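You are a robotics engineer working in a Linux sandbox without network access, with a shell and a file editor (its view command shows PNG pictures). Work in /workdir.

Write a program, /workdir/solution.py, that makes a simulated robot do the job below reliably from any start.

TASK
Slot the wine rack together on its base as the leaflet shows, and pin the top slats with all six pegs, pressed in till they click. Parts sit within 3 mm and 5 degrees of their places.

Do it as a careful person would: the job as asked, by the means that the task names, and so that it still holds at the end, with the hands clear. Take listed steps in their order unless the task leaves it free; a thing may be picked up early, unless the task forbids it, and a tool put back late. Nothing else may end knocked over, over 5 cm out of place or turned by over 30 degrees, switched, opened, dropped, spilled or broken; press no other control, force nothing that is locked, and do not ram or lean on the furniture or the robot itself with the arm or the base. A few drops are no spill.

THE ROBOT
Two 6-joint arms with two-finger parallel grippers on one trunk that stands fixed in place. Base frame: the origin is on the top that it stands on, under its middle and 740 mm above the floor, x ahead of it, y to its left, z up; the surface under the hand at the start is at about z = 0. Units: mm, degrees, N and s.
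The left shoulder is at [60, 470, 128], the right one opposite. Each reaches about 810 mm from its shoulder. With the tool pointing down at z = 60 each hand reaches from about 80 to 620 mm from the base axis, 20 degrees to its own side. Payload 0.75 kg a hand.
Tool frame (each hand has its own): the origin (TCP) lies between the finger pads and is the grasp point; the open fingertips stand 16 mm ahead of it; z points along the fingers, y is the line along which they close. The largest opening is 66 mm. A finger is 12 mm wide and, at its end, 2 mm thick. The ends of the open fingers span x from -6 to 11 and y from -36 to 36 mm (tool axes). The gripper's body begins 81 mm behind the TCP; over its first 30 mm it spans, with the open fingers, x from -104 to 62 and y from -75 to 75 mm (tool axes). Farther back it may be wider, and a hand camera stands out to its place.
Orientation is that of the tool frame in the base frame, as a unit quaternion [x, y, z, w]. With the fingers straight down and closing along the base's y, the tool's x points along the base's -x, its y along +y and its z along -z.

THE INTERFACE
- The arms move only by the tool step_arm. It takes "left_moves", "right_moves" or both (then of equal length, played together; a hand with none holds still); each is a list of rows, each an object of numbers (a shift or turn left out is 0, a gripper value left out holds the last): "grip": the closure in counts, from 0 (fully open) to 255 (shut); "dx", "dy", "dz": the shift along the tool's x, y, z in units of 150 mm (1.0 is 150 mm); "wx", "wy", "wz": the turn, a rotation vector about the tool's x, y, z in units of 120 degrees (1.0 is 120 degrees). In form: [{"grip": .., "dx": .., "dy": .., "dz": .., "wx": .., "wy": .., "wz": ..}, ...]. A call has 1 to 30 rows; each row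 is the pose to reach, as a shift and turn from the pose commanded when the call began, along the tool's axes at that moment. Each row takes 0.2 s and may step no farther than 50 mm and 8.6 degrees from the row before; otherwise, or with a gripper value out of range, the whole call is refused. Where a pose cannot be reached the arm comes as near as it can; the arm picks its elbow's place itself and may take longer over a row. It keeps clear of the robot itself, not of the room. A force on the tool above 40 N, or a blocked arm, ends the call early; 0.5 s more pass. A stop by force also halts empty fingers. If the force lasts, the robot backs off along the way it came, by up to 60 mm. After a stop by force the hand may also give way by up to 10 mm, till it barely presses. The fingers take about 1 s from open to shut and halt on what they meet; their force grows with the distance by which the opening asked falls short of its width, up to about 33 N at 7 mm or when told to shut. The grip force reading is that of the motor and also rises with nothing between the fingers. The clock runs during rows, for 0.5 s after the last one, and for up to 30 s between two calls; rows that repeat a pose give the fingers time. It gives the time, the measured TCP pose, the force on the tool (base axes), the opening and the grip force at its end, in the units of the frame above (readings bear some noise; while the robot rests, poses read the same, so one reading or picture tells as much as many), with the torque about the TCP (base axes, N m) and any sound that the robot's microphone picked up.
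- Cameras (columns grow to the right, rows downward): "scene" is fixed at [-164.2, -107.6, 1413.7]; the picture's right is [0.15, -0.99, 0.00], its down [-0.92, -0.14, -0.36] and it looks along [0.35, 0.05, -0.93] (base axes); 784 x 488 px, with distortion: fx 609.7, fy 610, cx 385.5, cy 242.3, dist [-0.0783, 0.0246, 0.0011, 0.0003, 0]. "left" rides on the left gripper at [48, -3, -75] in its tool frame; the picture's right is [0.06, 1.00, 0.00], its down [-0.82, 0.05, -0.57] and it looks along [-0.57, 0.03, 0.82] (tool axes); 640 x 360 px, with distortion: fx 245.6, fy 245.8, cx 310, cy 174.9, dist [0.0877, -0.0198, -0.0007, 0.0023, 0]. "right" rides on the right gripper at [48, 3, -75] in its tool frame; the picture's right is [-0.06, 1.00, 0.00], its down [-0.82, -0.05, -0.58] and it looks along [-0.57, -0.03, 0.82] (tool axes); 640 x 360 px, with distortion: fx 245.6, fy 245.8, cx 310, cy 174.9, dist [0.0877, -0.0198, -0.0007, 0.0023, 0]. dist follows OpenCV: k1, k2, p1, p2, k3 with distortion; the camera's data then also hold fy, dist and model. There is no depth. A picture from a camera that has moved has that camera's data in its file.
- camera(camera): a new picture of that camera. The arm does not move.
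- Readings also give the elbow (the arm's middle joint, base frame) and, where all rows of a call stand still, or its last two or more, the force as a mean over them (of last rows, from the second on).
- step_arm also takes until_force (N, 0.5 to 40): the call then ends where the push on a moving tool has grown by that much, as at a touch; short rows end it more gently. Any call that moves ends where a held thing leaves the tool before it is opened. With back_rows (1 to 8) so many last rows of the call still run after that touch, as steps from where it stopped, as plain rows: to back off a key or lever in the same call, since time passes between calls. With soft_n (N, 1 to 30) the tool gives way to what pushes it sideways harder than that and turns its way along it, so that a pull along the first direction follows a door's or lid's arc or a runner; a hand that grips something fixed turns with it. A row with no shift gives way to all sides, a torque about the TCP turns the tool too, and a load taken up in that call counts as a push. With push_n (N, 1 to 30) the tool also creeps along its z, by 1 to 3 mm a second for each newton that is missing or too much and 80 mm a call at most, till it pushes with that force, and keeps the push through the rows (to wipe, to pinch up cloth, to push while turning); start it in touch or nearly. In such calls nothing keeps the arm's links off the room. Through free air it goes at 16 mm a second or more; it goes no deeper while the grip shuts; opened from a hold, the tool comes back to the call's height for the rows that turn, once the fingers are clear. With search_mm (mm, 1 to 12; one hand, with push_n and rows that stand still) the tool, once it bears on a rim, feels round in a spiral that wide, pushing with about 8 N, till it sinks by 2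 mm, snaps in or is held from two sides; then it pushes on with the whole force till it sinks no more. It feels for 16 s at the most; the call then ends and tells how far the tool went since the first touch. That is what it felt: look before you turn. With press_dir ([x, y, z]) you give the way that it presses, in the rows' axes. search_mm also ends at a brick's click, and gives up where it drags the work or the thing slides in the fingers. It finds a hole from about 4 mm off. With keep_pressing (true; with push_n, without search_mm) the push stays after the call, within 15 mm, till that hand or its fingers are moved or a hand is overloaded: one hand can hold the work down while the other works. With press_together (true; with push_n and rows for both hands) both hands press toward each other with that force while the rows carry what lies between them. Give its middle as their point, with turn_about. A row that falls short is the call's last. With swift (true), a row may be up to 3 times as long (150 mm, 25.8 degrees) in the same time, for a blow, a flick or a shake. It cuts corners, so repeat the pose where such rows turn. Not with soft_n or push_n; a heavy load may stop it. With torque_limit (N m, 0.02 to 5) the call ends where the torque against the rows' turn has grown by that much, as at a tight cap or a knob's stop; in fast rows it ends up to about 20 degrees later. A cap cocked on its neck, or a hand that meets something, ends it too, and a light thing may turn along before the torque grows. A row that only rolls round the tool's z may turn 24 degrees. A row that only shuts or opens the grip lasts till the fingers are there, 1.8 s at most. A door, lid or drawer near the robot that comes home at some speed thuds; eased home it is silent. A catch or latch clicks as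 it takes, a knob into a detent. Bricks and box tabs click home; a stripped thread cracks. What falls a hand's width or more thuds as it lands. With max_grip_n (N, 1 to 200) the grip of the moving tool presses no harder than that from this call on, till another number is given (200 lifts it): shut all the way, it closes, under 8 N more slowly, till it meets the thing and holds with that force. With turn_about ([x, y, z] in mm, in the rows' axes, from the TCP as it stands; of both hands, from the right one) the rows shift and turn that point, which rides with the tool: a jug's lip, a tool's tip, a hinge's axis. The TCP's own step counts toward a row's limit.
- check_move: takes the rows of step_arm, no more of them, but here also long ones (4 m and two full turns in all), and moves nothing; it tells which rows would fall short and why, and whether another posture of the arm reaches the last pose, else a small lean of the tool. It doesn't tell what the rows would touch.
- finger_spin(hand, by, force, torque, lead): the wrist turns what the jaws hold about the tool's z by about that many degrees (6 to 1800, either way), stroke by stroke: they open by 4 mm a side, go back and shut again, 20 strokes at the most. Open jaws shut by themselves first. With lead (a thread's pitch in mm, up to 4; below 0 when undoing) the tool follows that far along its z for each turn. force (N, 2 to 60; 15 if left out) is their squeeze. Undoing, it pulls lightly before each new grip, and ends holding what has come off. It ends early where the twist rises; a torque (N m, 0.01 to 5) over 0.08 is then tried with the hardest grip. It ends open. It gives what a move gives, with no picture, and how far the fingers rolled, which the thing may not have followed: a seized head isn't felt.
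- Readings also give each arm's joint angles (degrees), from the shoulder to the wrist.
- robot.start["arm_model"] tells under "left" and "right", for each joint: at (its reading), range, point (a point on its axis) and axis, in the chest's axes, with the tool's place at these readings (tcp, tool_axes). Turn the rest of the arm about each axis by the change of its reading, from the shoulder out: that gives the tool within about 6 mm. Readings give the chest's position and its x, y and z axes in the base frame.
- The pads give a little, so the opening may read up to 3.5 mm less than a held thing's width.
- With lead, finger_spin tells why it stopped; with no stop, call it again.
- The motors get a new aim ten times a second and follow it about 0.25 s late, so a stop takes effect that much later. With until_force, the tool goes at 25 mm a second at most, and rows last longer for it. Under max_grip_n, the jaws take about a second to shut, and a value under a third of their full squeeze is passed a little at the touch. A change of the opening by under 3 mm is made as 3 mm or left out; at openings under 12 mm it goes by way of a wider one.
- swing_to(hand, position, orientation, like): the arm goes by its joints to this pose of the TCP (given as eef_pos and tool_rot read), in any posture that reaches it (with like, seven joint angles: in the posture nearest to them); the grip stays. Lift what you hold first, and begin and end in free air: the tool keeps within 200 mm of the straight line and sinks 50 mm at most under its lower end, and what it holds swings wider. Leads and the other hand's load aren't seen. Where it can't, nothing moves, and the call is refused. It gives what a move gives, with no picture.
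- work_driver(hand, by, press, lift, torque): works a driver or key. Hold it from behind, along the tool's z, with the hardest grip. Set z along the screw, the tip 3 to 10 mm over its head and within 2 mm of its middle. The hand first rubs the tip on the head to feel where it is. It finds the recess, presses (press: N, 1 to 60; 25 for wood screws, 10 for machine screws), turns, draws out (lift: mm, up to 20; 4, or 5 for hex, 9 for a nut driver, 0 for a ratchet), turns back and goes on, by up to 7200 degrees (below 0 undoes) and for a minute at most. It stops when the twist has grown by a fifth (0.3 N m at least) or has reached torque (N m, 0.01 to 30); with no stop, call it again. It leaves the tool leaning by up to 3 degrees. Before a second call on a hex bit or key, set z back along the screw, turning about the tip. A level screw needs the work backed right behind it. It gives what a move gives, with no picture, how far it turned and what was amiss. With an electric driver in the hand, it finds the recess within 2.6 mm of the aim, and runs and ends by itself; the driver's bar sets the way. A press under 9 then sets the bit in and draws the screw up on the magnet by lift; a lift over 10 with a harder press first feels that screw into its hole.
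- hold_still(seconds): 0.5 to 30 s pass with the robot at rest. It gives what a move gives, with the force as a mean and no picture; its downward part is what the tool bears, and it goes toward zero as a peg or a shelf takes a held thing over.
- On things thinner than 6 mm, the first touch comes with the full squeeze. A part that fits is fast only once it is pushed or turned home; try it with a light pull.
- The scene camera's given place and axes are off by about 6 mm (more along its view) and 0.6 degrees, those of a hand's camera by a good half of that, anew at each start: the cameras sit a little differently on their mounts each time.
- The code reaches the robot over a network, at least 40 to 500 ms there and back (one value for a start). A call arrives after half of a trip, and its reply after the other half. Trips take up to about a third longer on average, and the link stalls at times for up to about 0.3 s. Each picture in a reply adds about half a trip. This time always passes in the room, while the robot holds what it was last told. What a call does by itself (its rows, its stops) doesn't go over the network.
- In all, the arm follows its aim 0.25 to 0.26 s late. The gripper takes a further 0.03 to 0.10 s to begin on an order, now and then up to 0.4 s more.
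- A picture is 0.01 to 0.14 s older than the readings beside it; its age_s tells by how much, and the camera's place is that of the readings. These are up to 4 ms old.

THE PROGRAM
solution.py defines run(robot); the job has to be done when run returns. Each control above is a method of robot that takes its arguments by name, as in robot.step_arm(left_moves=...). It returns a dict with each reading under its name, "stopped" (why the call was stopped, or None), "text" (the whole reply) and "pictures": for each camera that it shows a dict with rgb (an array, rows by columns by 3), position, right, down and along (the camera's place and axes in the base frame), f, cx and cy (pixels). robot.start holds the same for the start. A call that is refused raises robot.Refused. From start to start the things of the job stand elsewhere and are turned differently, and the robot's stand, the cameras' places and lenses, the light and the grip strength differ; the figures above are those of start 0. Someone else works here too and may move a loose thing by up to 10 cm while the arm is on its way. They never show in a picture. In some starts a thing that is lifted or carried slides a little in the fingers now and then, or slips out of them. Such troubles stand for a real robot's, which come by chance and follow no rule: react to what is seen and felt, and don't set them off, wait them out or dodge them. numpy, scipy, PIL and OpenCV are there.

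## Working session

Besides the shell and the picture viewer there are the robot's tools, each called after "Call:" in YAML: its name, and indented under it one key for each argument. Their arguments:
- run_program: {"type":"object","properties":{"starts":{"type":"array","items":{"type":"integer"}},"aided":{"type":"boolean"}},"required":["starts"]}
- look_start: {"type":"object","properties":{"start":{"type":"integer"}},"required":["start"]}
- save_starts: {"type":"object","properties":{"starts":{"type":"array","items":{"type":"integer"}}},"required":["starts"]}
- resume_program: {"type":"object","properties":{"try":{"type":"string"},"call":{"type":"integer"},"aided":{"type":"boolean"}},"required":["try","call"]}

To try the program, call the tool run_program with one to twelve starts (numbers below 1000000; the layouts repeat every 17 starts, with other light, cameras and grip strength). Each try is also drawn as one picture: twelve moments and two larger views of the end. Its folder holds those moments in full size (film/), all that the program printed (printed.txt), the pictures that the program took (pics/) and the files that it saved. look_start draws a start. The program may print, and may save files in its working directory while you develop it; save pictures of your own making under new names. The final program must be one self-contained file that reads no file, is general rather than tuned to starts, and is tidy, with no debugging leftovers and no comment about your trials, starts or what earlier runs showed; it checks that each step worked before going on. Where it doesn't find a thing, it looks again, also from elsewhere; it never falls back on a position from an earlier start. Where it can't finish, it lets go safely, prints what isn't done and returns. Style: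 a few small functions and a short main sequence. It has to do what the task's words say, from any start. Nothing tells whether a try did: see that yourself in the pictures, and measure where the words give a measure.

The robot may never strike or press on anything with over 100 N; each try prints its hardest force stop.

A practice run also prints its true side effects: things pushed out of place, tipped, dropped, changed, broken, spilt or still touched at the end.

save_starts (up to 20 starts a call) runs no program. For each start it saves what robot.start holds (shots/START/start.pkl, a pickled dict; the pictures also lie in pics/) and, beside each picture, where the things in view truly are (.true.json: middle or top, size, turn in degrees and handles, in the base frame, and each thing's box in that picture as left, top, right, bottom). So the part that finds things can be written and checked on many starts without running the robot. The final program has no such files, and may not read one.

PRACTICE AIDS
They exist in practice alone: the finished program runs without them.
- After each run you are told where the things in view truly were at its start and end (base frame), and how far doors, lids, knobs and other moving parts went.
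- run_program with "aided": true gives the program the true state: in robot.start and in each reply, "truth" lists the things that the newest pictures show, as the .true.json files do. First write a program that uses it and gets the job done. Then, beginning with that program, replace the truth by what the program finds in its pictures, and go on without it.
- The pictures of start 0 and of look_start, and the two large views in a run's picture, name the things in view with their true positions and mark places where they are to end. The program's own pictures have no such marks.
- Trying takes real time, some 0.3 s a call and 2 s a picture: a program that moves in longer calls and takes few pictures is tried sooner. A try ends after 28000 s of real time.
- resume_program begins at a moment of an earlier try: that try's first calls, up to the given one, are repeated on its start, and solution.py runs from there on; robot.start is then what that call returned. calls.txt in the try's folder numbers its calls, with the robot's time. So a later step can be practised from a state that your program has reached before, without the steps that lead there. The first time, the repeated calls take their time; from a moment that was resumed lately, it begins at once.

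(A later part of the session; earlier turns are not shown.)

```bash
cd /workdir; cat dev/kin.py; cat dev/geo.py
```

```text
import numpy as np
from scipy.spatial.transform import Rotation as Rot
SIDE={'left':1,'right':-1}
def rot(ax,deg):
    c,s=np.cos(np.radians(deg)),np.sin(np.radians(deg))
    i,j={'x':(1,2),'y':(2,0),'z':(0,1)}[ax]
    T=np.eye(4);T[i,i]=T[j,j]=c;T[j,i]=s;T[i,j]=-s
    return T
def shift(x=0,y=0,z=0):
    T=np.eye(4);T[:3,3]=x,y,z;return T
def inv(T):
    o=np.eye(4);o[:3,:3]=T[:3,:3].T;o[:3,3]=-T[:3,:3].T@T[:3,3];return o
def qread(o,h):
    q=np.array(o[h+'_joint angles'])[[0,1,3,4,5,6]]
    return q*([-1,1,1,-1,1,-1] if h=='left' else 1)
def frames(h,q,L=(60,300,300,199.7)):
    F=[shift(60,470*SIDE[h],128)@rot('z',q[0])]
    F.append(F[-1]@rot('y',q[1]))
    F.append(F[-1]@shift(L[0],0,L[1])@rot('y',q[2]))
    F.append(F[-1]@shift(0,0,L[2])@rot('z',q[3]))
    F.append(F[-1]@rot('y',q[4]))
    F.append(F[-1]@rot('z',q[5])@shift(0,0,L[3]))
    return F
def fk(h,q): return frames(h,q)[-1]
def tread(o,h):
    T=np.eye(4);T[:3,:3]=Rot.from_quat(o[h+'_tool_rot']).as_matrix();T[:3,3]=o[h+'_eef_pos'];return T
def camT(p):
    T=np.eye(4);T[:3,:3]=Rot.from_matrix(np.array([p['right'],p['down'],p['along']]).T).as_matrix();T[:3,3]=p['position'];return T
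def vec(T): return np.r_[T[:3,3],Rot.from_matrix(T[:3,:3]).as_rotvec(degrees=True)]
LO=np.array([-175,-104,2,-175,-105,-175.]);HI=np.array([175,70,178,175,126,175.])
def ik(h,T):
    w=T[:3,3]-199.7*T[:3,2]-[60,470*SIDE[h],128]
    r=np.hypot(w[0],w[1]);d=np.hypot(r,w[2]);a=np.hypot(60,300)
    c=(d*d-a*a-300**2)/(2*a*300)
    if abs(c)>1: return []
    e=np.arccos(c); off=np.arctan2(60,300)
    q1=np.arctan2(r,w[2])-np.arctan2(300*np.sin(e),a+300*np.cos(e))-off
    q=np.degrees([np.arctan2(w[1],w[0]),q1,e+off])
    M=(rot('z',q[0])@rot('y',q[1]+q[2]))[:3,:3].T@T[:3,:3]
    b=np.degrees([np.arctan2(M[1,2],M[0,2]),np.arccos(np.clip(M[2,2],-1,1)),np.arctan2(M[2,1],-M[2,0])])
    out=[np.r_[q,b],np.r_[q,(b[0]+360)%360-180,-b[1],(b[2]+360)%360-180]]
    return [o for o in out if np.all(o>LO) and np.all(o<HI)]
def down(p,yaw=0,pitch=0,spin=0):
    return shift(*p)@rot('z',yaw)@rot('y',180-pitch)@rot('z',spin)
def jacobian(h,q,p=None):
    F=frames(h,q);p=F[5][:3,3] if p is None else p
    ax=np.array([f[:3,k] for f,k in zip(F,(2,1,1,2,1,2))]);o=np.array([f[:3,3] for f in F])
    return np.r_[np.cross(ax,p-o).T,ax.T]
import numpy as np, cv2
from scipy.spatial import ConvexHull
from scipy.spatial.transform import Rotation as Rot
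from kin import *
def apply(T,P): return P@T[:3,:3].T+T[:3,3]
def unit(v): return v/(np.linalg.norm(v,axis=-1,keepdims=True)+1e-12)
def twist(v):
    T=shift(*v[:3]);T[:3,:3]=Rot.from_rotvec(v[3:],degrees=True).as_matrix();return T
class Prism:
    """Outline in x,z (anticlockwise) swept along y."""
    def __init__(s,outline,thick,T=np.eye(4)):
        s.o=np.array(outline,float);s.h=thick/2;s.T=T;s.Ti=inv(T)
        s.lo=np.r_[s.o[:,0].min(),-s.h,s.o[:,1].min()];s.hi=np.r_[s.o[:,0].max(),s.h,s.o[:,1].max()]
        s.g=None
    def sdf(s,P):
        if s.g is None:
            img=np.zeros((np.ceil((s.hi-s.lo)[[2,0]]*2).astype(int)+9),np.uint8)
            cv2.fillPoly(img,[np.round(((s.o-s.lo[[0,2]])*2+4)*16).astype(np.int32)],1,shift=4)
            s.g=(cv2.distanceTransform(1-img,cv2.DIST_L2,5)-cv2.distanceTransform(img,cv2.DIST_L2,5))/2+.5*img
        c=np.clip(P,s.lo,s.hi)
        i=((c-s.lo)*2+4.5).astype(int)
        flat=s.g[i[...,2],i[...,0]]+np.hypot(P[...,0]-c[...,0],P[...,2]-c[...,2])
        return np.maximum(flat,np.abs(P[...,1])-s.h)
    def edges(s,step,counts=None):
        o=np.c_[s.o[:,0],0*s.o[:,0],s.o[:,1]];d=np.roll(o,-1,0)-o;t=unit(d);n=np.c_[t[:,2],0*t[:,0],-t[:,0]];Y=np.array([0,1.,0]);E=[]
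        for k in range(len(o)):
            m=max(1,int(round(np.linalg.norm(d[k])/step+1e-3))) if counts is None else counts[k]
            for a in (np.arange(m)+.5)/m:
                E+=[np.r_[o[k]+a*d[k]+g*s.h*Y,t[k],n[k],g*Y,np.linalg.norm(d[k])/m] for g in (-1,1)]
            m=max(2,int(round(2*s.h/step)))
            E+=[np.r_[o[k]+(2*a-1)*s.h*Y,Y,n[k],n[k-1],2*s.h/m] for a in (np.arange(m)+.5)/m]
        E=np.array(E);R=s.T[:3,:3].T
        return np.c_[apply(s.T,E[:,:3]),E[:,3:6]@R,E[:,6:9]@R,E[:,9:12]@R,E[:,12]]
class Hull:
    def __init__(s,pts,T=np.eye(4)):
        pts=np.array(pts,float);s.eq=np.unique(ConvexHull(pts).equations.round(4),axis=0);s.lo,s.hi=pts.min(0),pts.max(0);s.T=T;s.Ti=inv(T)
    def sdf(s,P): return (P@s.eq[:,:3].T+s.eq[:,3]).max(-1)
def hole(x,y,z,r,n=14):
    a=np.arange(n)*2*np.pi/n;c,s,o=np.cos(a),np.sin(a),0*a
    return np.c_[x+r*c,y+r*s,z+o,-s,c,o,o,o,o+1,-c,-s,o,o+2*np.pi*r/n]
def notch(x,w,d,c,z): return [(x+w/2+c,z),(x+w/2,z-c),(x+w/2,z-d),(x-w/2,z-d),(x-w/2,z-c),(x-w/2-c,z)]
def scallop(x,hc,d,z,n=8):
    r=(hc*hc+d*d)/(2*d);a=np.linspace(1,-1,n+1)*np.arcsin(hc/r)
    return list(zip(x+r*np.sin(a),z-d+r-r*np.cos(a)))
def outline(half,h,top,bottom):
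    return [(-half,0)]+[(-x,h-z) for x,z in bottom]+[(half,0),(half,h)]+top+[(-half,h)]
def rect(hx,h): return outline(hx,h,[],[])
G=dict(nw=16,nd=8,nc=2,nx=58,rx=105,sx=44,sc=32.6,sd=18.1,gw=40.6,gd=3,gc=2,hx=56,hr=3.9,shr=4.3,pw=80,ph=15.5,hl=12,hR=8,sR=4,tR=2.5,tl=6,bx=55,by=30,bh=30)
def shapes(G,step=4):
    g=type('g',(),G)
    nn=lambda x,z:notch(x,g.nw,g.nd,g.nc,z)
    two=lambda z:nn(g.nx,z)+nn(-g.nx,z)
    rt=nn(g.rx,56)+scallop(g.sx,g.sc,g.sd,56)+scallop(-g.sx,g.sc,g.sd,56)+nn(-g.rx,56)
    gr=sum([notch(x,g.gw,g.gd,g.gc,76) for x in (g.hx,0,-g.hx)],[])
    S={}
    S['rail']=[Prism(outline(125,56,rt,rt),15)],[]
    S['notched']=[Prism(outline(85,76,two(76),two(76)),15)],[]
    S['drilled']=[Prism(outline(85,76,gr,two(76)),15)],[hole(x,0,76-g.gd,g.hr) for x in (-g.hx,0,g.hx)]
    S['slat']=[Prism(rect(125,12),40)],[hole(x,0,12,g.shr) for x in (-g.rx,g.rx)]
    S['base']=[Prism(outline(85,36,two(36),[]),15,shift(x)@rot('z',90)) for x in (-g.rx,g.rx)]+[Prism(rect(g.rx-7.5,g.ph),2*g.pw)],[]
    return S
NAMES={'wine rack base':'base','scalloped rail':'rail','notched side board':'notched','drilled side board':'drilled','top slat':'slat','oak peg':'peg'}
class Shape:
    def __init__(s,solids,extra,wood):
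        s.solids=solids;s.E=np.vstack([p.edges(4) for p in solids]+extra);s.wood=wood
FINGER=[(x,o,z) for X,o,z in [(5.5,0,16),(5.5,2,16),(15.5,26,-34),(17,0,-54),(20,35,-81),(18,0,-81)] for x in (-X,X)]+[(22,0,-45),(31,0,-57),(30,0,-64),(25,28,-48),(24,28,-60)]
FH=[Hull([(x,g*y,z) for x,y,z in FINGER]) for g in (1,-1)]
def fingers(T,w): return [(f,T@shift(0,g*w/2,0)) for f,g in zip(FH,(1,-1))]
def blocked(eye,P,solids,margin=0):
    """which of the points P are hidden from eye by solids [(solid,pose)]"""
    out=np.zeros(len(P),bool);k=np.linspace(0,1,14)**1.5
    for so,T in solids:
        Ti=so.Ti@inv(T);e=apply(Ti,eye);p=apply(Ti,P);d=e-p;d[np.abs(d)<1e-9]=1e-9
        a,b=(so.lo-margin-p)/d,(so.hi+margin-p)/d
        t0=np.maximum(np.minimum(a,b).max(1),0);t1=np.minimum(np.maximum(a,b).min(1),1)
        i=np.flatnonzero((t1>t0)&~out)
        if len(i):
            t=t0[i,None]+(t1-t0)[i,None]*(.02+.96*k)
            out[i]=so.sdf(p[i,None]+t[...,None]*d[i,None]).min(1)<margin-.1
    return out
class View:
    def __init__(s,pic):
        s.T=camT(pic);s.f=np.array([pic['f'],pic['fy']]);s.c=np.array([pic['cx'],pic['cy']]);s.k=pic['dist']
        s.rgb=pic['rgb'];s.img=cv2.GaussianBlur(pic['rgb'].astype(np.float32),(0,0),.6);s.size=np.array(s.img.shape[1::-1]);s.robot=[]
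    def pixel(s,C):
        z=np.maximum(C[...,2],1);x,y=C[...,0]/z,C[...,1]/z;r=np.minimum(x*x+y*y,2.6);k1,k2,p1,p2=s.k[:4];a=1+r*(k1+k2*r)
        return np.stack([x*a+2*p1*x*y+p2*(r+2*x*x),y*a+p1*(r+2*y*y)+2*p2*x*y],-1)*s.f+s.c
    def project(s,P): return s.pixel(apply(inv(s.T),P))
    def rays(s,uv):
        K=np.array([[s.f[0],0,s.c[0]],[0,s.f[1],s.c[1]],[0,0,1]])
        xy=cv2.undistortPoints(np.asarray(uv,np.float32).reshape(-1,1,2),K,s.k)[:,0]
        return np.c_[xy,np.ones(len(xy))]@s.T[:3,:3].T
    def inside(s,uv,m=2): return np.all((uv>m)&(uv<s.size-1-m),-1)
def sample(img,uv): return cv2.remap(img,uv.astype(np.float32),None,cv2.INTER_LINEAR,borderMode=cv2.BORDER_REPLICATE)
def visible(v,shape,T,solids):
    eye=apply(inv(T),v.T[:3,3]);E=shape.E;V=unit(eye-E[:,:3])
    f1,f2=(V*E[:,6:9]).sum(1),(V*E[:,9:12]).sum(1)
    sil=(f1>0)!=(f2>0);sharp=(E[:,6:9]*E[:,9:12]).sum(1)<.8
    i=np.flatnonzero(sil|(sharp&(np.minimum(f1,f2)>.1)))
    C=apply(inv(v.T)@T,E[i,:3]);i=i[(C[:,2]>20)&v.inside(v.pixel(C),3)]
    if len(i):
        P=apply(T,E[i,:3]+.4*unit(E[i,6:9]+E[i,9:12]))
        i=i[~blocked(v.T[:3,3],P,solids)]
        i=i[~blocked(np.zeros(3),apply(inv(v.T)@T,E[i,:3]),v.robot,2.)]
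    return i,sil[i]
def woodmap(v):
    l=np.log(cv2.GaussianBlur(v.img,(0,0),.8)+10);a,b=l[...,0]-l[...,1],l[...,1]-l[...,2]
    lit=(l[::4,::4,1]>4.3)&(l[::4,::4,1]<5.45)
    a4,b4=a[::4,::4][lit],b[::4,::4][lit];t=a4<np.percentile(a4,30)
    v.a=a-np.median(a4[t]);v.b=b-np.median(b4[t])
    v.wood=np.clip((v.a-.05)/.08,0,1).astype(np.float32)
def edgepoints(v,shape,T,solids):
    i,sil=visible(v,shape,T,solids);E=shape.E[i]
    A=inv(v.T)@T;C=apply(A,E[:,:3]);u=v.pixel(C)
    t=v.pixel(C+.5*E[:,3:6]@A[:3,:3].T)-u;w=np.minimum(np.linalg.norm(t,axis=1)*2*E[:,12]/4,1.5)
    t=unit(t);n=np.c_[t[:,1],-t[:,0]]
    o=v.pixel(C+.2*(E[:,6:9]+E[:,9:12])@A[:3,:3].T)-u
    n*=np.where((o*n).sum(1)<0,-1,1)[:,None]
    return i,sil,C,u,n,w
def coarse(v,parts,span=7):
    solids=[(so,T) for sh,T in parts for so in sh.solids]
    e=[edgepoints(v,sh,T,solids) for sh,T in parts]
    sil,C,n,w=[np.concatenate([x[k] for x in e]) for k in (1,2,4,5)]
    C,n,w=C[sil],n[sil],w[sil];k=max(1,len(C)//400);C,n,w=C[::k],n[::k],w[::k]
    if len(C)<10: return 0
    g=np.arange(-span,span+.1,.7);W=cv2.GaussianBlur(v.wood,(0,0),1.5)
    r=np.stack(np.meshgrid(g,g,np.arange(-6,6.1,2)),-1).reshape(-1,3)
    Rm=Rot.from_rotvec(r,degrees=True).as_matrix().astype(np.float32)
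    u=v.pixel(C.astype(np.float32)@Rm)
    sc=((sample(W,u-4*n)-sample(W,u+4*n))*v.inside(u)*w).sum(1)
    b=np.argmax(sc);v.T=v.T@twist(np.r_[0,0,0,r[b]]);return sc[b]/w.sum()
def match(v,u,n,sil,sig):
    R=int(np.ceil(2.5*sig))+2;s=np.arange(-R-1,R+2)
    t=np.c_[-n[:,1],n[:,0]][:,None]
    p=u[:,None]+s[:,None]*n[:,None]
    I=(sample(v.img,p-1.2*t)+sample(v.img,p)+sample(v.img,p+1.2*t))/3
    g=np.linalg.norm(I[:,2:]-I[:,:-2],axis=2)
    rel=g/(.25*(I[:,2:]+I[:,:-2]).sum(2)+40)
    inner=sample(v.wood,p[:,1:-1]-2*n[:,None])
    s=s[2:-2];pk=(g[:,1:-1]>=g[:,:-2])&(g[:,1:-1]>g[:,2:])
    q=(rel**2/(rel**2+.1**2)*(.15+.85*inner))[:,1:-1]*pk
    sc=q*np.exp(-.5*(s/(sig+.5))**2);b=sc.argmax(1);j=np.arange(len(u))
    a,m,c=g[j,b],g[j,b+1],g[j,b+2]
    return s[b]+np.clip(.5*(a-c)/np.minimum(a-2*m+c,-1e-6),-.5,.5),q[j,b]
def rows(v,shape,T,solids,sig):
    i,sil,C,u,n,w=edgepoints(v,shape,T,solids)
    if len(i)==0: return None
    r,q=match(v,u,n,sil,sig)
    g=np.stack([((v.pixel(C+e*.1)-u)*n).sum(1)*10 for e in np.eye(3)],1)
    Jc=-np.c_[g,np.radians(np.cross(C,g))]
    go=g@(inv(v.T)@T)[:3,:3];Jo=np.c_[go,np.radians(np.cross(shape.E[i,:3],go))]
    return dict(i=i,sil=sil,u=u,n=n,r=r,q=q,w0=w,w=w*q/(1+(r/(.6*sig))**2),Jc=Jc,Jo=Jo,go=go)
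def fitcam(v,parts,sigs=(6,4,3,2,1.5,1,1)):
    solids=[(so,T) for sh,T in parts for so in sh.solids];T0=v.T
    for sig in sigs:
        R=[r for r in (rows(v,sh,T,solids,sig) for sh,T in parts) if r]
        if not R: return 0,0
        J,r,w,w0,q=[np.concatenate([x[k] for x in R]) for k in ('Jc','r','w','w0','q')]
        P=np.diag(1/np.array([8,8,8,2,2,2.])**2)*(4*sig*sig)
        H=J.T*w@J
        v.T=v.T@twist(np.linalg.solve(H+P,J.T@(w*r)-P@vec(inv(T0)@v.T)))
    v.H=H
    return (w0*q*(np.abs(r)<1)).sum()/w0.sum(),w0.sum()
def draw(v,parts,scale=1,box=None):
    solids=[(so,T) for sh,T in parts for so in sh.solids]
    x0,y0,x1,y1=box or (0,0,*v.size)
    im=cv2.resize(v.rgb[y0:y1,x0:x1,::-1],None,fx=scale,fy=scale,interpolation=cv2.INTER_CUBIC)
    for sh,T in parts:
        r=rows(v,sh,T,solids,1)
        if r:
            for u,e,q in zip(r['u'],r['r'],r['q']):
                cv2.circle(im,tuple(np.round((u-[x0,y0]+.5)*scale-.5).astype(int)),int(scale>2),(0,255,0) if abs(e)<1 and q>.15 else (255,0,0),-1)
    return im
```

View /workdir/start0/pics/000_scene.png

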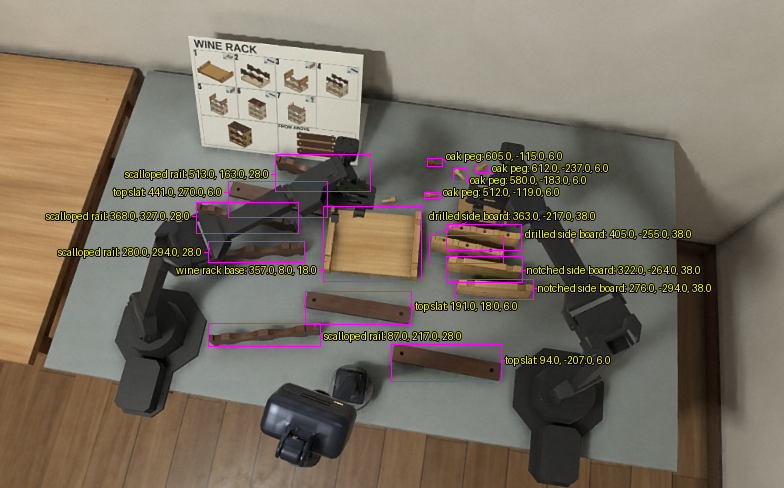

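```bash
cd /workdir; cat dev/t5.py dev/mont.py dev/crop.py dev/truth.py solution.py; python3 dev/truth.py
```

```text
from geo import *
import pickle
np.set_printoptions(precision=2,suppress=True,linewidth=190)
data=pickle.load(open('armdata.pkl','rb'))
def jac(h,q,C):
    F=frames(h,q);ax=[F[0][:3,2],F[1][:3,1],F[2][:3,1],F[3][:3,2],F[4][:3,1],F[5][:3,2]];pt=[F[0],F[1],F[2],F[3],F[4],F[4]]
    R=C[:3,:3].T
    col=lambda a,p:np.r_[R@np.cross(a,C[:3,3]-p)*np.pi/180,R@a]
    J=np.array([col(a,p[:3,3]) for a,p in zip(ax,pt)]).T
    base=np.array([np.r_[R@e,0,0,0] for e in np.eye(3)]+[col(e,F[0][:3,3]) for e in np.eye(3)[:2]]).T
    link=np.array([np.r_[R@F[1][:3,2],0,0,0],np.r_[R@F[2][:3,2],0,0,0]]).T
    pts=[((F[1][:3,3]+F[2][:3,3])/2,.8,1),((F[2][:3,3]+F[3][:3,3])/2,.9,3),(F[4][:3,3]+70*F[5][:3,2],.9,5)]
    tau=np.array([sum(m*9.81e-3*np.cross(p-pt[j][:3,3],[0,0,-1])@ax[j] for p,m,k in pts if k>=j) for j in range(6)])
    return J,base,link,tau
def feats(h,d,which):
    J,base,link,tau=jac(h,d['q'],d['C0'])
    cols={'off':(J,3),'mt':(np.eye(6)[:,:3],3),'mr':(np.eye(6)[:,3:],.5),'mrbig':(np.eye(6)[:,3:],3),'base':(base[:,:3],3),'tilt':(base[:,3:],.3),'link':(link,2),'grav':((J*tau)[:,1:5],.5),'dir':(J*d['dir'],.3),'gain':(J*np.radians(d['q']-[0,0,90,0,80,0]),1),'sgn':((J*np.tanh(tau/.1))[:,1:5],.5)}
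    return np.hstack([cols[w][0] for w in which]),np.concatenate([[cols[w][1]]*cols[w][0].shape[1] for w in which])
for key,D in data.items():
    prev=None
    for d in D:
        d['dir']=np.zeros(6) if prev is None else np.clip((d['q']-prev)/1.,-1,1);prev=d['q']
def resid(h,d,which,x):
    A,_=feats(h,d,which);q=d['q']+x[:6];M=inv(fk(h,d['q']))@d['C0']
    return vec(inv(fk(h,q)@M)@d['C'])-A[:,6:]@x[6:],A
for which in [['off','mt','mr'],['off','mt','mrbig'],['off','mt','mr','base','tilt'],['off','mt','mr','base','tilt','grav'],['off','mt','mr','base','tilt','dir'],['off','mt','mr','base','tilt','gain'],['off','mt','mr','base','tilt','link'],['off','mt','mr','base','tilt','sgn'],['off','mt','mr','base','tilt','grav','dir','gain']]:
    out=[];X=[];loo=[]
    for (st,h),D in data.items():
        D=[d for d in D if np.trace(np.linalg.inv(d['H']+1e-6*np.eye(6))[:3,:3])<1.5]
        sd=feats(h,D[0],which)[1];x=np.zeros(len(sd))
        for it in range(3):
            H=np.diag(1/sd**2);b=-x/sd**2;Hs=[]
            for d in D:
                r,A=resid(h,d,which,x);W=np.linalg.inv(np.linalg.inv(d['H'])+np.diag([.3,.3,.3,.08,.08,.08])**2)
                H+=A.T@W@A;b+=A.T@W@r;Hs.append((A.T@W@A,A.T@W@r,r,A))
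            x0=x;x=x+np.linalg.solve(H,b)
        out+=[resid(h,d,which,x)[0] for d in D];X.append(x)
        loo+=[r-A@np.linalg.solve(H-a,b-c) for a,c,r,A in Hs]
    print(which,np.std(out,0),'loo',np.std(loo,0))
    if len(which) in(5,8): print(np.array(X).round(1) if len(which)==5 else np.c_[np.mean(X,0),np.std(X,0)].T[:,17:])
import cv2,sys,numpy as np
def mont(files,out,cols=2,scale=1.0):
    ims=[]
    for f in files:
        im=cv2.imread(f)
        if im.shape[1]!=640: im=cv2.resize(im,(640,360),interpolation=cv2.INTER_AREA)
        if scale!=1: im=cv2.resize(im,None,fx=scale,fy=scale,interpolation=cv2.INTER_CUBIC if scale>1 else cv2.INTER_AREA)
        cv2.putText(im,f.split('/')[-1][:-4],(5,im.shape[0]-8),0,0.5,(0,255,255),1)
        ims.append(im)
    while len(ims)%cols: ims.append(ims[0]*0)
    cv2.imwrite(out,np.vstack([np.hstack(ims[i:i+cols]) for i in range(0,len(ims),cols)]))
if __name__=='__main__':
    mont(sys.argv[4:],sys.argv[1],int(sys.argv[2]),float(sys.argv[3]))
import cv2,sys,numpy as np
def crop(f,x0,y0,x1,y1,s,flip=True,gamma=1):
    im=cv2.imread(f)[y0:y1,x0:x1]
    im=(255*(im/255.)**gamma).astype(np.uint8)
    im=cv2.resize(im,None,fx=s,fy=s,interpolation=cv2.INTER_CUBIC)
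    return im[::-1,::-1] if flip else im
def stack(ims,out,W=1400):
    rows=[];cur=[];w=0
    for im in ims:
        if w+im.shape[1]>W and cur: rows.append(cur);cur=[];w=0
        cur.append(im);w+=im.shape[1]
    rows.append(cur)
    W=max(sum(i.shape[1] for i in r) for r in rows)
    R=[]
    for r in rows:
        h=max(i.shape[0] for i in r); o=np.zeros((h,W,3),np.uint8);x=0
        for i in r: o[:i.shape[0],x:x+i.shape[1]]=i;x+=i.shape[1]
        R.append(o)
    cv2.imwrite(out,np.vstack(R))
import json,glob
for s in range(17):
    T={}
    for c in ['scene','left','right']:
        for t in json.load(open(f'shots/{s}/pics/000_{c}.true.json'))['things']:
            T[(t['name'],tuple(t['centre']))]=t
    print('---',s)
    names=sorted(set(k[0] for k in T))
    for n in names:
        print('  ',n,' '.join('(%d,%d,%d|%d%s)'%(*t['centre'],t['yaw'],'' if t['tilt'] in(0,80) else ' t%d'%t['tilt']) for k,t in T.items() if k[0]==n), set(tuple(t['size']) for k,t in T.items() if k[0]==n))
import sys; sys.path.insert(0,'/workdir/dev')
from kin import *
import pickle,time
def run(robot):
    rng=np.random.default_rng(int(robot.start['left_eef_pos'][0]))
    log=[];T={};Q={}
    def note(kind,o): log.append(dict(kind=kind,q={h:Q[h].copy() for h in Q},o=o))
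    def go(tg,n=1,hold=1,kind='go',**k):
        rows={}
        for h,q in tg.items():
            rows[h+'_moves']=[]
            for i in list(range(1,n+1))+[n]*hold:
                v=vec(inv(fk(h,Q[h]))@fk(h,Q[h]+(q-Q[h])*i/n))
                rows[h+'_moves'].append(dict(zip(['dx','dy','dz','wx','wy','wz'],map(float,[*(v[:3]/150),*(v[3:]/120)]))))
        o=robot.step_arm(**rows,**k);Q.update(tg);note(kind,o);return o
    for p,yaw,pitch in [([330,200,200],50,10),([380,130,260],55,35),([250,330,150],0,0)]:
        for h,g in SIDE.items():
            A=down([p[0],g*p[1],p[2]],-g*yaw,pitch);Q[h]=ik(h,A)[0]
            o=robot.swing_to(hand=h,position=list(map(float,A[:3,3])),orientation=list(map(float,Rot.from_matrix(A[:3,:3]).as_quat())))
        note('swing',o)
        note('still',robot.hold_still(seconds=2))
        C={h:Q[h].copy() for h in Q}
        for i in range(8): go({h:C[h]+rng.uniform(-3,3,6) for h in Q},n=2)
        note('still',robot.hold_still(seconds=2))
        for s in (1,-1):
            for i in range(8): go({h:Q[h]+s*.3*np.array([1,1,-1,1,1,1]) for h in Q},hold=0,kind='small')
        note('still',robot.hold_still(seconds=2))
        for i in range(6): go({h:C[h]+rng.uniform(-3,3,6) for h in Q},n=8,kind='slow')
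    pickle.dump(log,open('log.pkl','wb'))
--- 0
   drilled side board (363,-217,38|-95) (405,-255,38|-90) {(170.0, 15.0, 76.0)}
   notched side board (322,-264,38|-90) (276,-294,38|-86) {(170.0, 15.0, 76.0)}
   oak peg (512,-119,6|-18) (580,-183,6|-70) (612,-237,6|11) (605,-115,6|-37) {(16.0, 16.0, 38.0)}
   scalloped rail (87,217,28|-75) (368,327,28|-91) (280,294,28|-76) (513,163,28|-98) {(250.0, 15.0, 56.0)}
   top slat (191,18,6|-90) (441,270,6|-94) (94,-207,6|88) {(250.0, 40.0, 12.0)}
   wine rack base (357,8,18|-86) {(225.0, 170.0, 36.0)}
--- 1
   drilled side board (331,-76,38|-98) (398,-96,38|-104) {(170.0, 15.0, 76.0)}
   notched side board (149,-32,38|-84) (237,-75,38|-79) {(170.0, 15.0, 76.0)}
   oak peg (245,222,6|-153) (628,50,6|-124) (507,27,6|80) (610,6,6|-56) {(16.0, 16.0, 38.0)}
   scalloped rail (236,435,28|-90) (275,420,28|-90) (432,405,28|101) (346,416,28|-76) {(250.0, 15.0, 56.0)}
   top slat (177,273,6|-84) (512,491,6|87) (336,-287,6|167) {(250.0, 40.0, 12.0)}
   wine rack base (370,142,18|-88) {(225.0, 170.0, 36.0)}
--- 2
   drilled side board (347,-156,38|-97) (400,-160,38|-90) {(170.0, 15.0, 76.0)}
   notched side board (193,-167,38|-99) (281,-167,38|-95) {(170.0, 15.0, 76.0)}
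   oak peg (480,-307,6|78) (557,-211,6|95) (491,-32,6|160) (513,122,6|25) {(16.0, 16.0, 38.0)}
   scalloped rail (104,320,28|-168) (270,395,28|-94) (337,386,28|-94) (418,417,28|104) {(250.0, 15.0, 56.0)}
   top slat (121,142,6|-111) (502,390,6|-93) (337,-394,6|133) {(250.0, 40.0, 12.0)}
   wine rack base (360,68,18|-98) {(225.0, 170.0, 36.0)}
--- 3
   drilled side board (345,-260,38|-90) (400,-260,38|-90) {(170.0, 15.0, 76.0)}
   notched side board (132,-228,38|-69) (244,-227,38|-93) {(170.0, 15.0, 76.0)}
   oak peg (554,-390,6|-27) (601,-392,6|-2) (581,4,6|50) (525,-84,6|-90) {(16.0, 16.0, 38.0)}
   scalloped rail (237,272,28|-90) (304,253,28|106) (142,269,28|-102) (398,361,28|-96) {(250.0, 15.0, 56.0)}
   top slat (158,4,6|129) (479,309,6|-81) (287,-491,6|-144) {(250.0, 40.0, 12.0)}
   wine rack base (382,-26,18|103) {(225.0, 170.0, 36.0)}
--- 4
   drilled side board (357,-229,38|-83) (403,-244,38|-88) {(170.0, 15.0, 76.0)}
   notched side board (107,-198,38|-75) (237,-240,38|-117) {(170.0, 15.0, 76.0)}
   oak peg (554,-274,6|83) (617,-398,6|-47) (578,-126,6|-121) (578,-16,6|-19) {(16.0, 16.0, 38.0)}
   scalloped rail (188,327,28|-92) (514,320,28|92) (283,277,28|-76) (380,274,28|-93) {(250.0, 15.0, 56.0)}
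   top slat (207,44,6|-89) (432,281,6|-91) (293,-410,6|-164) {(250.0, 40.0, 12.0)}
   wine rack base (357,5,18|-94) {(225.0, 170.0, 36.0)}
--- 5
   drilled side board (340,-179,38|-78) (399,-175,38|-94) {(170.0, 15.0, 76.0)}
   notched side board (254,-159,38|-90) (290,-160,38|-90) {(170.0, 15.0, 76.0)}
   oak peg (586,-105,6|-101) (569,-37,6|-46) (613,44,6|172) (563,87,6|-51) {(16.0, 16.0, 38.0)}
   scalloped rail (217,340,28|-106) (322,421,28|-95) (492,395,28|87) (373,428,28|-89) {(250.0, 15.0, 56.0)}
   top slat (114,35,6|-93) (432,407,6|-91) (529,-366,6|-17) {(250.0, 40.0, 12.0)}
   wine rack base (407,116,18|96) {(225.0, 170.0, 36.0)}
--- 6
   drilled side board (343,-272,38|-85) (417,-250,38|-95) {(170.0, 15.0, 76.0)}
   notched side board (246,-251,38|-81) (290,-260,38|-90) {(170.0, 15.0, 76.0)}
   oak peg (297,-127,6|-166) (656,-195,6|31) (62,-160,6|-102) (434,-465,6|-78) {(16.0, 16.0, 38.0)}
   scalloped rail (335,265,28|84) (257,297,28|85) (495,157,28|90) (384,254,28|-88) {(250.0, 15.0, 56.0)}
   top slat (145,-20,6|77) (440,280,6|-90) (364,-398,6|-2) {(250.0, 40.0, 12.0)}
   wine rack base (345,6,18|-174) {(225.0, 170.0, 36.0)}
--- 7
   drilled side board (360,-225,38|-88) (404,-211,38|-86) {(170.0, 15.0, 76.0)}
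   notched side board (226,-192,38|-85) (294,-198,38|-91) {(170.0, 15.0, 76.0)}
   oak peg (176,-216,6|68) (122,-68,6|-52) (464,-425,6|17) (242,-463,6|147) {(16.0, 16.0, 38.0)}
   scalloped rail (217,382,28|-95) (290,286,28|-83) (360,348,28|93) (166,119,28|91) {(250.0, 15.0, 56.0)}
   top slat (220,82,6|-90) (442,328,6|-93) (376,-365,6|-1) {(250.0, 40.0, 12.0)}
   wine rack base (371,27,18|-89) {(225.0, 170.0, 36.0)}
--- 8
   drilled side board (334,-105,38|-92) (383,-105,38|-85) {(170.0, 15.0, 76.0)}
   notched side board (147,-48,38|-88) (292,-75,38|-90) {(170.0, 15.0, 76.0)}
   oak peg (205,-39,6|-152) (536,40,6|154) (525,-292,6|-64) (350,-362,6|-81) {(16.0, 16.0, 38.0)}
   scalloped rail (205,489,28|-111) (294,387,28|-85) (516,275,28|93) (376,438,28|-82) {(250.0, 15.0, 56.0)}
   top slat (115,220,6|80) (462,430,6|-89) (350,-255,6|0) {(250.0, 40.0, 12.0)}
   wine rack base (350,145,18|3) {(225.0, 170.0, 36.0)}
--- 9
   drilled side board (340,-147,38|-99) (409,-148,38|-86) {(170.0, 15.0, 76.0)}
   notched side board (130,-60,38|-107) (221,-156,38|-90) {(170.0, 15.0, 76.0)}
   oak peg (327,-398,6|-11) (565,-99,7|167) (717,-79,6|-105) (541,-144,6|-123) {(16.0, 16.0, 38.0)}
   scalloped rail (149,186,28|-84) (267,368,28|-94) (349,327,28|-90) (516,259,28|-85) {(250.0, 15.0, 56.0)}
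   top slat (223,84,6|-93) (420,414,6|-81) (267,-313,6|-174) {(250.0, 40.0, 12.0)}
   wine rack base (360,69,18|-91) {(225.0, 170.0, 36.0)}
--- 10
   drilled side board (338,-249,38|-91) (383,-230,38|-84) {(170.0, 15.0, 76.0)}
   notched side board (229,-290,38|-73) (291,-290,38|-95) {(170.0, 15.0, 76.0)}
   oak peg (516,-132,6|-77) (527,89,6|-40) (519,18,6|-119) (457,137,6|7) {(16.0, 16.0, 38.0)}
   scalloped rail (134,267,28|72) (276,273,28|-85) (344,264,28|-87) (402,298,28|-85) {(250.0, 15.0, 56.0)}
   top slat (192,-57,6|-93) (458,304,6|-90) (471,-502,6|118) {(250.0, 40.0, 12.0)}
   wine rack base (360,-10,18|-90) {(225.0, 170.0, 36.0)}
--- 11
   drilled side board (348,-170,38|-95) (412,-184,38|-82) {(170.0, 15.0, 76.0)}
   notched side board (258,-170,38|-90) (298,-162,38|-91) {(170.0, 15.0, 76.0)}
   oak peg (552,-21,6|-36) (607,-165,6|-17) (142,-197,6|-57) (140,-125,6|163) {(16.0, 16.0, 38.0)}
   scalloped rail (245,341,28|-97) (332,375,28|-89) (189,248,28|89) (397,409,28|-87) {(250.0, 15.0, 56.0)}
   top slat (114,155,6|-91) (486,484,6|102) (405,-373,6|-4) {(250.0, 40.0, 12.0)}
   wine rack base (320,66,18|-100) {(225.0, 170.0, 36.0)}
--- 12
   drilled side board (353,-157,38|-96) (400,-160,38|-90) {(170.0, 15.0, 76.0)}
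   notched side board (241,-194,38|-102) (303,-147,38|-95) {(170.0, 15.0, 76.0)}
   oak peg (532,77,6|-58) (501,-43,6|17) (457,-49,6|39) (594,135,6|98) {(16.0, 16.0, 38.0)}
   scalloped rail (237,358,28|-122) (122,51,28|-105) (335,386,28|-91) (388,400,28|-87) {(250.0, 15.0, 56.0)}
   top slat (204,66,6|-93) (459,408,6|-97) (423,-317,6|11) {(250.0, 40.0, 12.0)}
   wine rack base (358,103,18|-95) {(225.0, 170.0, 36.0)}
--- 13
   drilled side board (351,-155,38|-84) (400,-160,38|-90) {(170.0, 15.0, 76.0)}
   notched side board (246,-162,38|-94) (171,-93,38|-89) {(170.0, 15.0, 76.0)}
   oak peg (523,155,6|-55) (621,-95,6|-99) (533,65,6|155) (564,-176,6|-29) {(16.0, 16.0, 38.0)}
   scalloped rail (264,401,28|-86) (145,283,28|-107) (330,325,28|-100) (400,480,28|89) {(250.0, 15.0, 56.0)}
   top slat (226,81,6|-92) (486,328,6|106) (424,-360,6|-11) {(250.0, 40.0, 12.0)}
   wine rack base (362,63,18|-93) {(225.0, 170.0, 36.0)}
--- 14
   drilled side board (325,-130,38|-91) (422,-129,38|-89) {(170.0, 15.0, 76.0)}
   notched side board (120,-23,38|-100) (279,-81,38|-98) {(170.0, 15.0, 76.0)}
   oak peg (221,-99,6|-167) (134,-212,6|-126) (534,61,6|-60) (232,99,6|-1) {(16.0, 16.0, 38.0)}
   scalloped rail (181,482,28|-92) (262,429,28|-103) (330,438,28|-92) (376,454,28|-88) {(250.0, 15.0, 56.0)}
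   top slat (125,208,6|106) (433,527,6|-92) (471,-382,6|-31) {(250.0, 40.0, 12.0)}
   wine rack base (365,150,18|-86) {(225.0, 170.0, 36.0)}
--- 15
   drilled side board (339,-249,38|-89) (388,-250,38|-87) {(170.0, 15.0, 76.0)}
   notched side board (245,-255,38|-89) (304,-258,38|-91) {(170.0, 15.0, 76.0)}
   oak peg (594,-97,6|5) (259,-44,6|-16) (385,-418,6|-21) (568,-385,6|-124) {(16.0, 16.0, 38.0)}
   scalloped rail (240,201,28|-87) (310,308,28|95) (147,207,28|73) (378,290,28|-90) {(250.0, 15.0, 56.0)}
   top slat (78,-176,6|99) (478,301,6|85) (244,-501,6|72) {(250.0, 40.0, 12.0)}
   wine rack base (436,-13,18|101) {(225.0, 170.0, 36.0)}
--- 16
   drilled side board (346,-270,38|-89) (405,-298,38|-76) {(170.0, 15.0, 76.0)}
   notched side board (244,-229,38|-100) (307,-302,38|-91) {(170.0, 15.0, 76.0)}
   oak peg (574,53,6|-47) (563,-314,6|91) (466,22,6|51) (554,-81,6|50) {(16.0, 16.0, 38.0)}
   scalloped rail (205,282,28|-88) (264,261,28|-89) (113,153,28|81) (306,264,28|89) {(250.0, 15.0, 56.0)}
   top slat (155,-117,6|76) (412,348,6|-121) (362,-466,6|2) {(250.0, 40.0, 12.0)}
   wine rack base (339,-3,18|-90) {(225.0, 170.0, 36.0)}
```

```bash
cd /workdir; ls runs/004_start0 runs/004_start0/pics | head -60; cat shots/0/pics/*scene*.true.json | head -c 1500
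```

```text
runs/004_start0:
calls.txt
film
film.png
log.pkl
pics
printed.txt
solution.py

runs/004_start0/pics:
000_left.json
000_left.png
000_right.json
000_right.png
000_scene.json
000_scene.png
002_left.json
002_left.png
003_right.json
003_right.png
004_scene.json
004_scene.png
006_left.json
006_left.png
007_right.json
007_right.png
009_left.json
009_left.png
011_right.json
011_right.png
013_left.json
013_left.png
014_right.json
014_right.png
017_left.json
017_left.png
018_right.json
018_right.png
020_left.json
020_left.png
021_right.json
021_right.png
024_left.json
024_left.png
025_right.json
025_right.png
027_left.json
027_left.png
028_right.json
028_right.png
031_left.json
031_left.png
032_right.json
032_right.png
034_left.json
034_left.png
036_right.json
036_right.png
038_left.json
038_left.png
{"time_s": 0.0, "things": [{"name": "wine rack base", "centre": [357.0, 8.0, 18.0], "size": [225.0, 170.0, 36.0], "yaw": -86.0, "tilt": 0, "foot_top_z": [0.0, 36.0], "box": [323, 206, 421, 281]}, {"name": "scalloped rail", "centre": [87.0, 217.0, 28.0], "size": [250.0, 15.0, 56.0], "yaw": -75.0, "tilt": 0, "foot_top_z": [0.0, 56.0], "box": [208, 323, 320, 346]}, {"name": "scalloped rail", "centre": [368.0, 327.0, 28.0], "size": [250.0, 15.0, 56.0], "yaw": -91.0, "tilt": 0, "foot_top_z": [0.0, 56.0], "box": [196, 202, 298, 233]}, {"name": "notched side board", "centre": [322.0, -264.0, 38.0], "size": [170.0, 15.0, 76.0], "yaw": -90.0, "tilt": 0, "foot_top_z": [0.0, 76.0], "box": [446, 256, 522, 282]}, {"name": "notched side board", "centre": [276.0, -294.0, 38.0], "size": [170.0, 15.0, 76.0], "yaw": -86.0, "tilt": 0, "foot_top_z": [0.0, 76.0], "box": [455, 279, 533, 299]}, {"name": "scalloped rail", "centre": [280.0, 294.0, 28.0], "size": [250.0, 15.0, 56.0], "yaw": -76.0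, "tilt": 0, "foot_top_z": [0.0, 56.0], "box": [208, 241, 304, 262]}, {"name": "scalloped rail", "centre": [513.0, 163.0, 28.0], "size": [250.0, 15.0, 56.0], "yaw": -98.0, "tilt": 0, "foot_top_z": [0.0, 56.0], "box": [275, 154, 370, 191]}, {"name": "drilled side board", "centre": [363.0, -217.0, 38.0], "size": [170.0, 15.0, 76.0], "yaw": -95.0, "tilt": 0, "foot_top_z": [0.0, 76.0], "box": [429, 235, 503, 263]}, {"name": "drilled side board", "centre": [405.0, -255.0, 38.0], "size": [170.0, 15.0, 76.0], "yaw": 
```

```bash
cd /workdir; python3 dev/mont.py v/m.png 3 0.75 $(ls runs/004_start0/pics/*right.png | head -12); python3 dev/mont.py v/m2.png 3 0.75 $(ls runs/004_start0/pics/*left.png | head -12); python3 - <<'E'
import json
d=json.load(open('/workdir/shots/0/pics/000_scene.true.json'))
print({k:v for k,v in d.items() if k!='things'})
print([t for t in d['things'] if 'peg' in t['name']][:1])
E
```

```text
{'time_s': 0.0}
[{'name': 'oak peg', 'centre': [512.0, -119.0, 6.0], 'size': [16.0, 16.0, 38.0], 'yaw': -18.0, 'tilt': 80, 'foot_top_z': [-6.0, 19.0], 'box': [424, 192, 439, 198]}]
```

View /workdir/v/m.png

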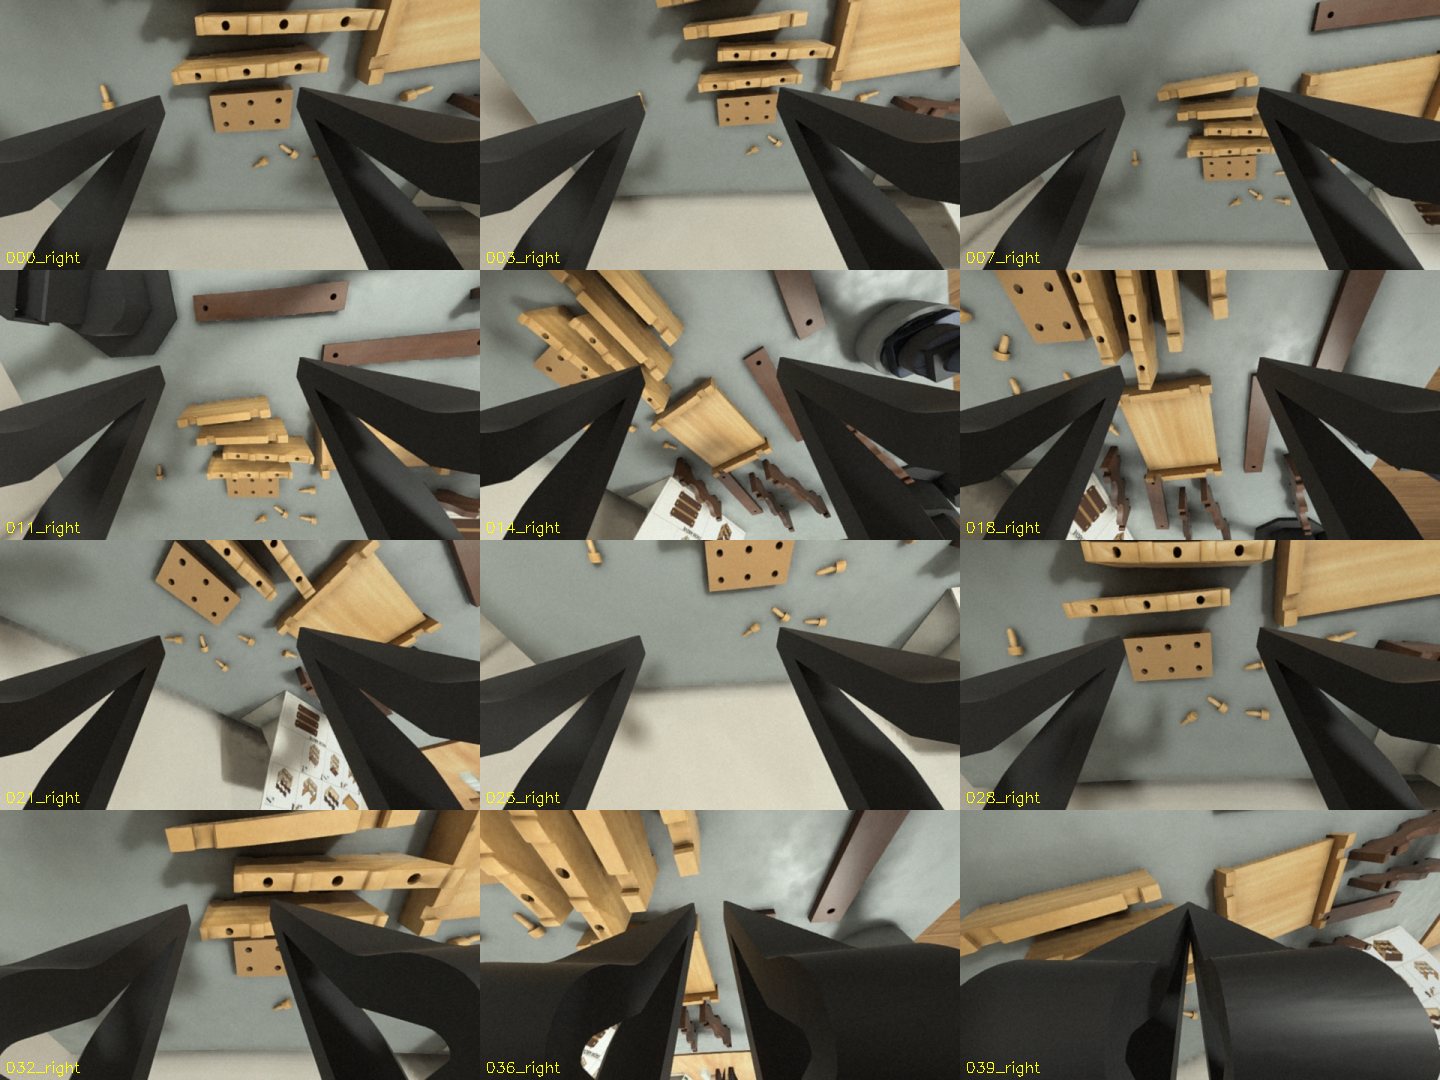

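View /workdir/v/m2.png

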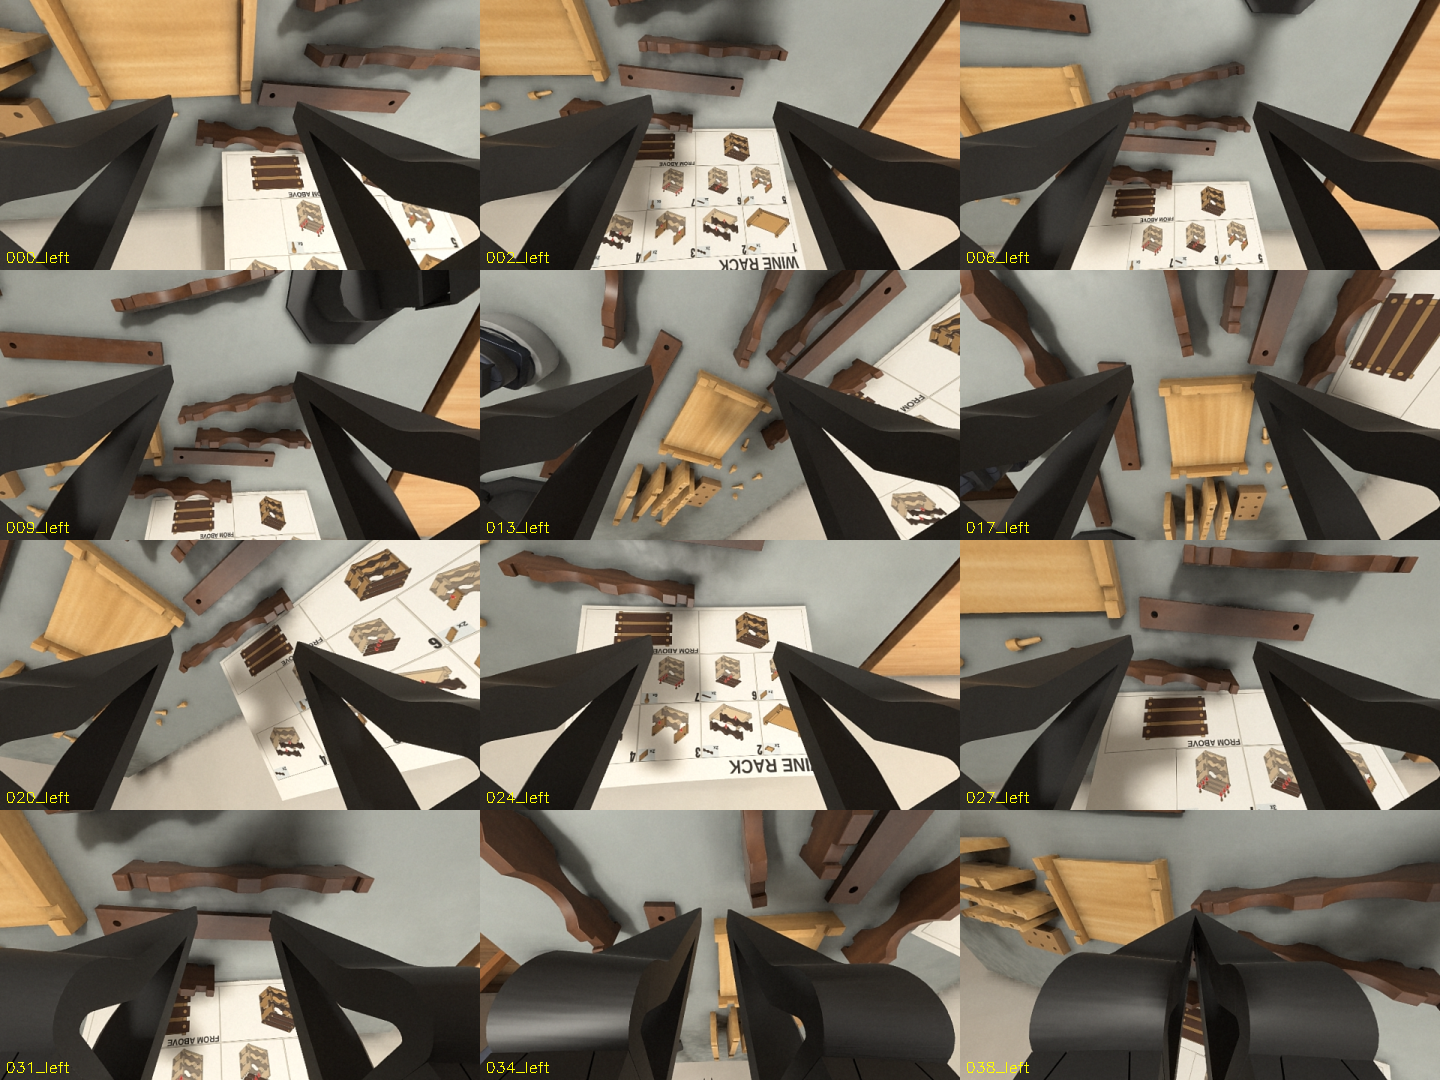

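```bash
cd /workdir; python3 - <<'E'
import cv2,numpy as np
ims=[cv2.resize(cv2.imread(f'shots/{s}/pics/000_scene.png'),None,fx=.62,fy=.62,interpolation=cv2.INTER_AREA) for s in range(1,17)]
for s,i in enumerate(ims): cv2.putText(i,str(s+1),(5,20),0,.6,(0,255,255),2)
cv2.imwrite('v/m.png',np.vstack([np.hstack(ims[i:i+4]) for i in range(0,16,4)]))
E
```

```text
(no output)
```

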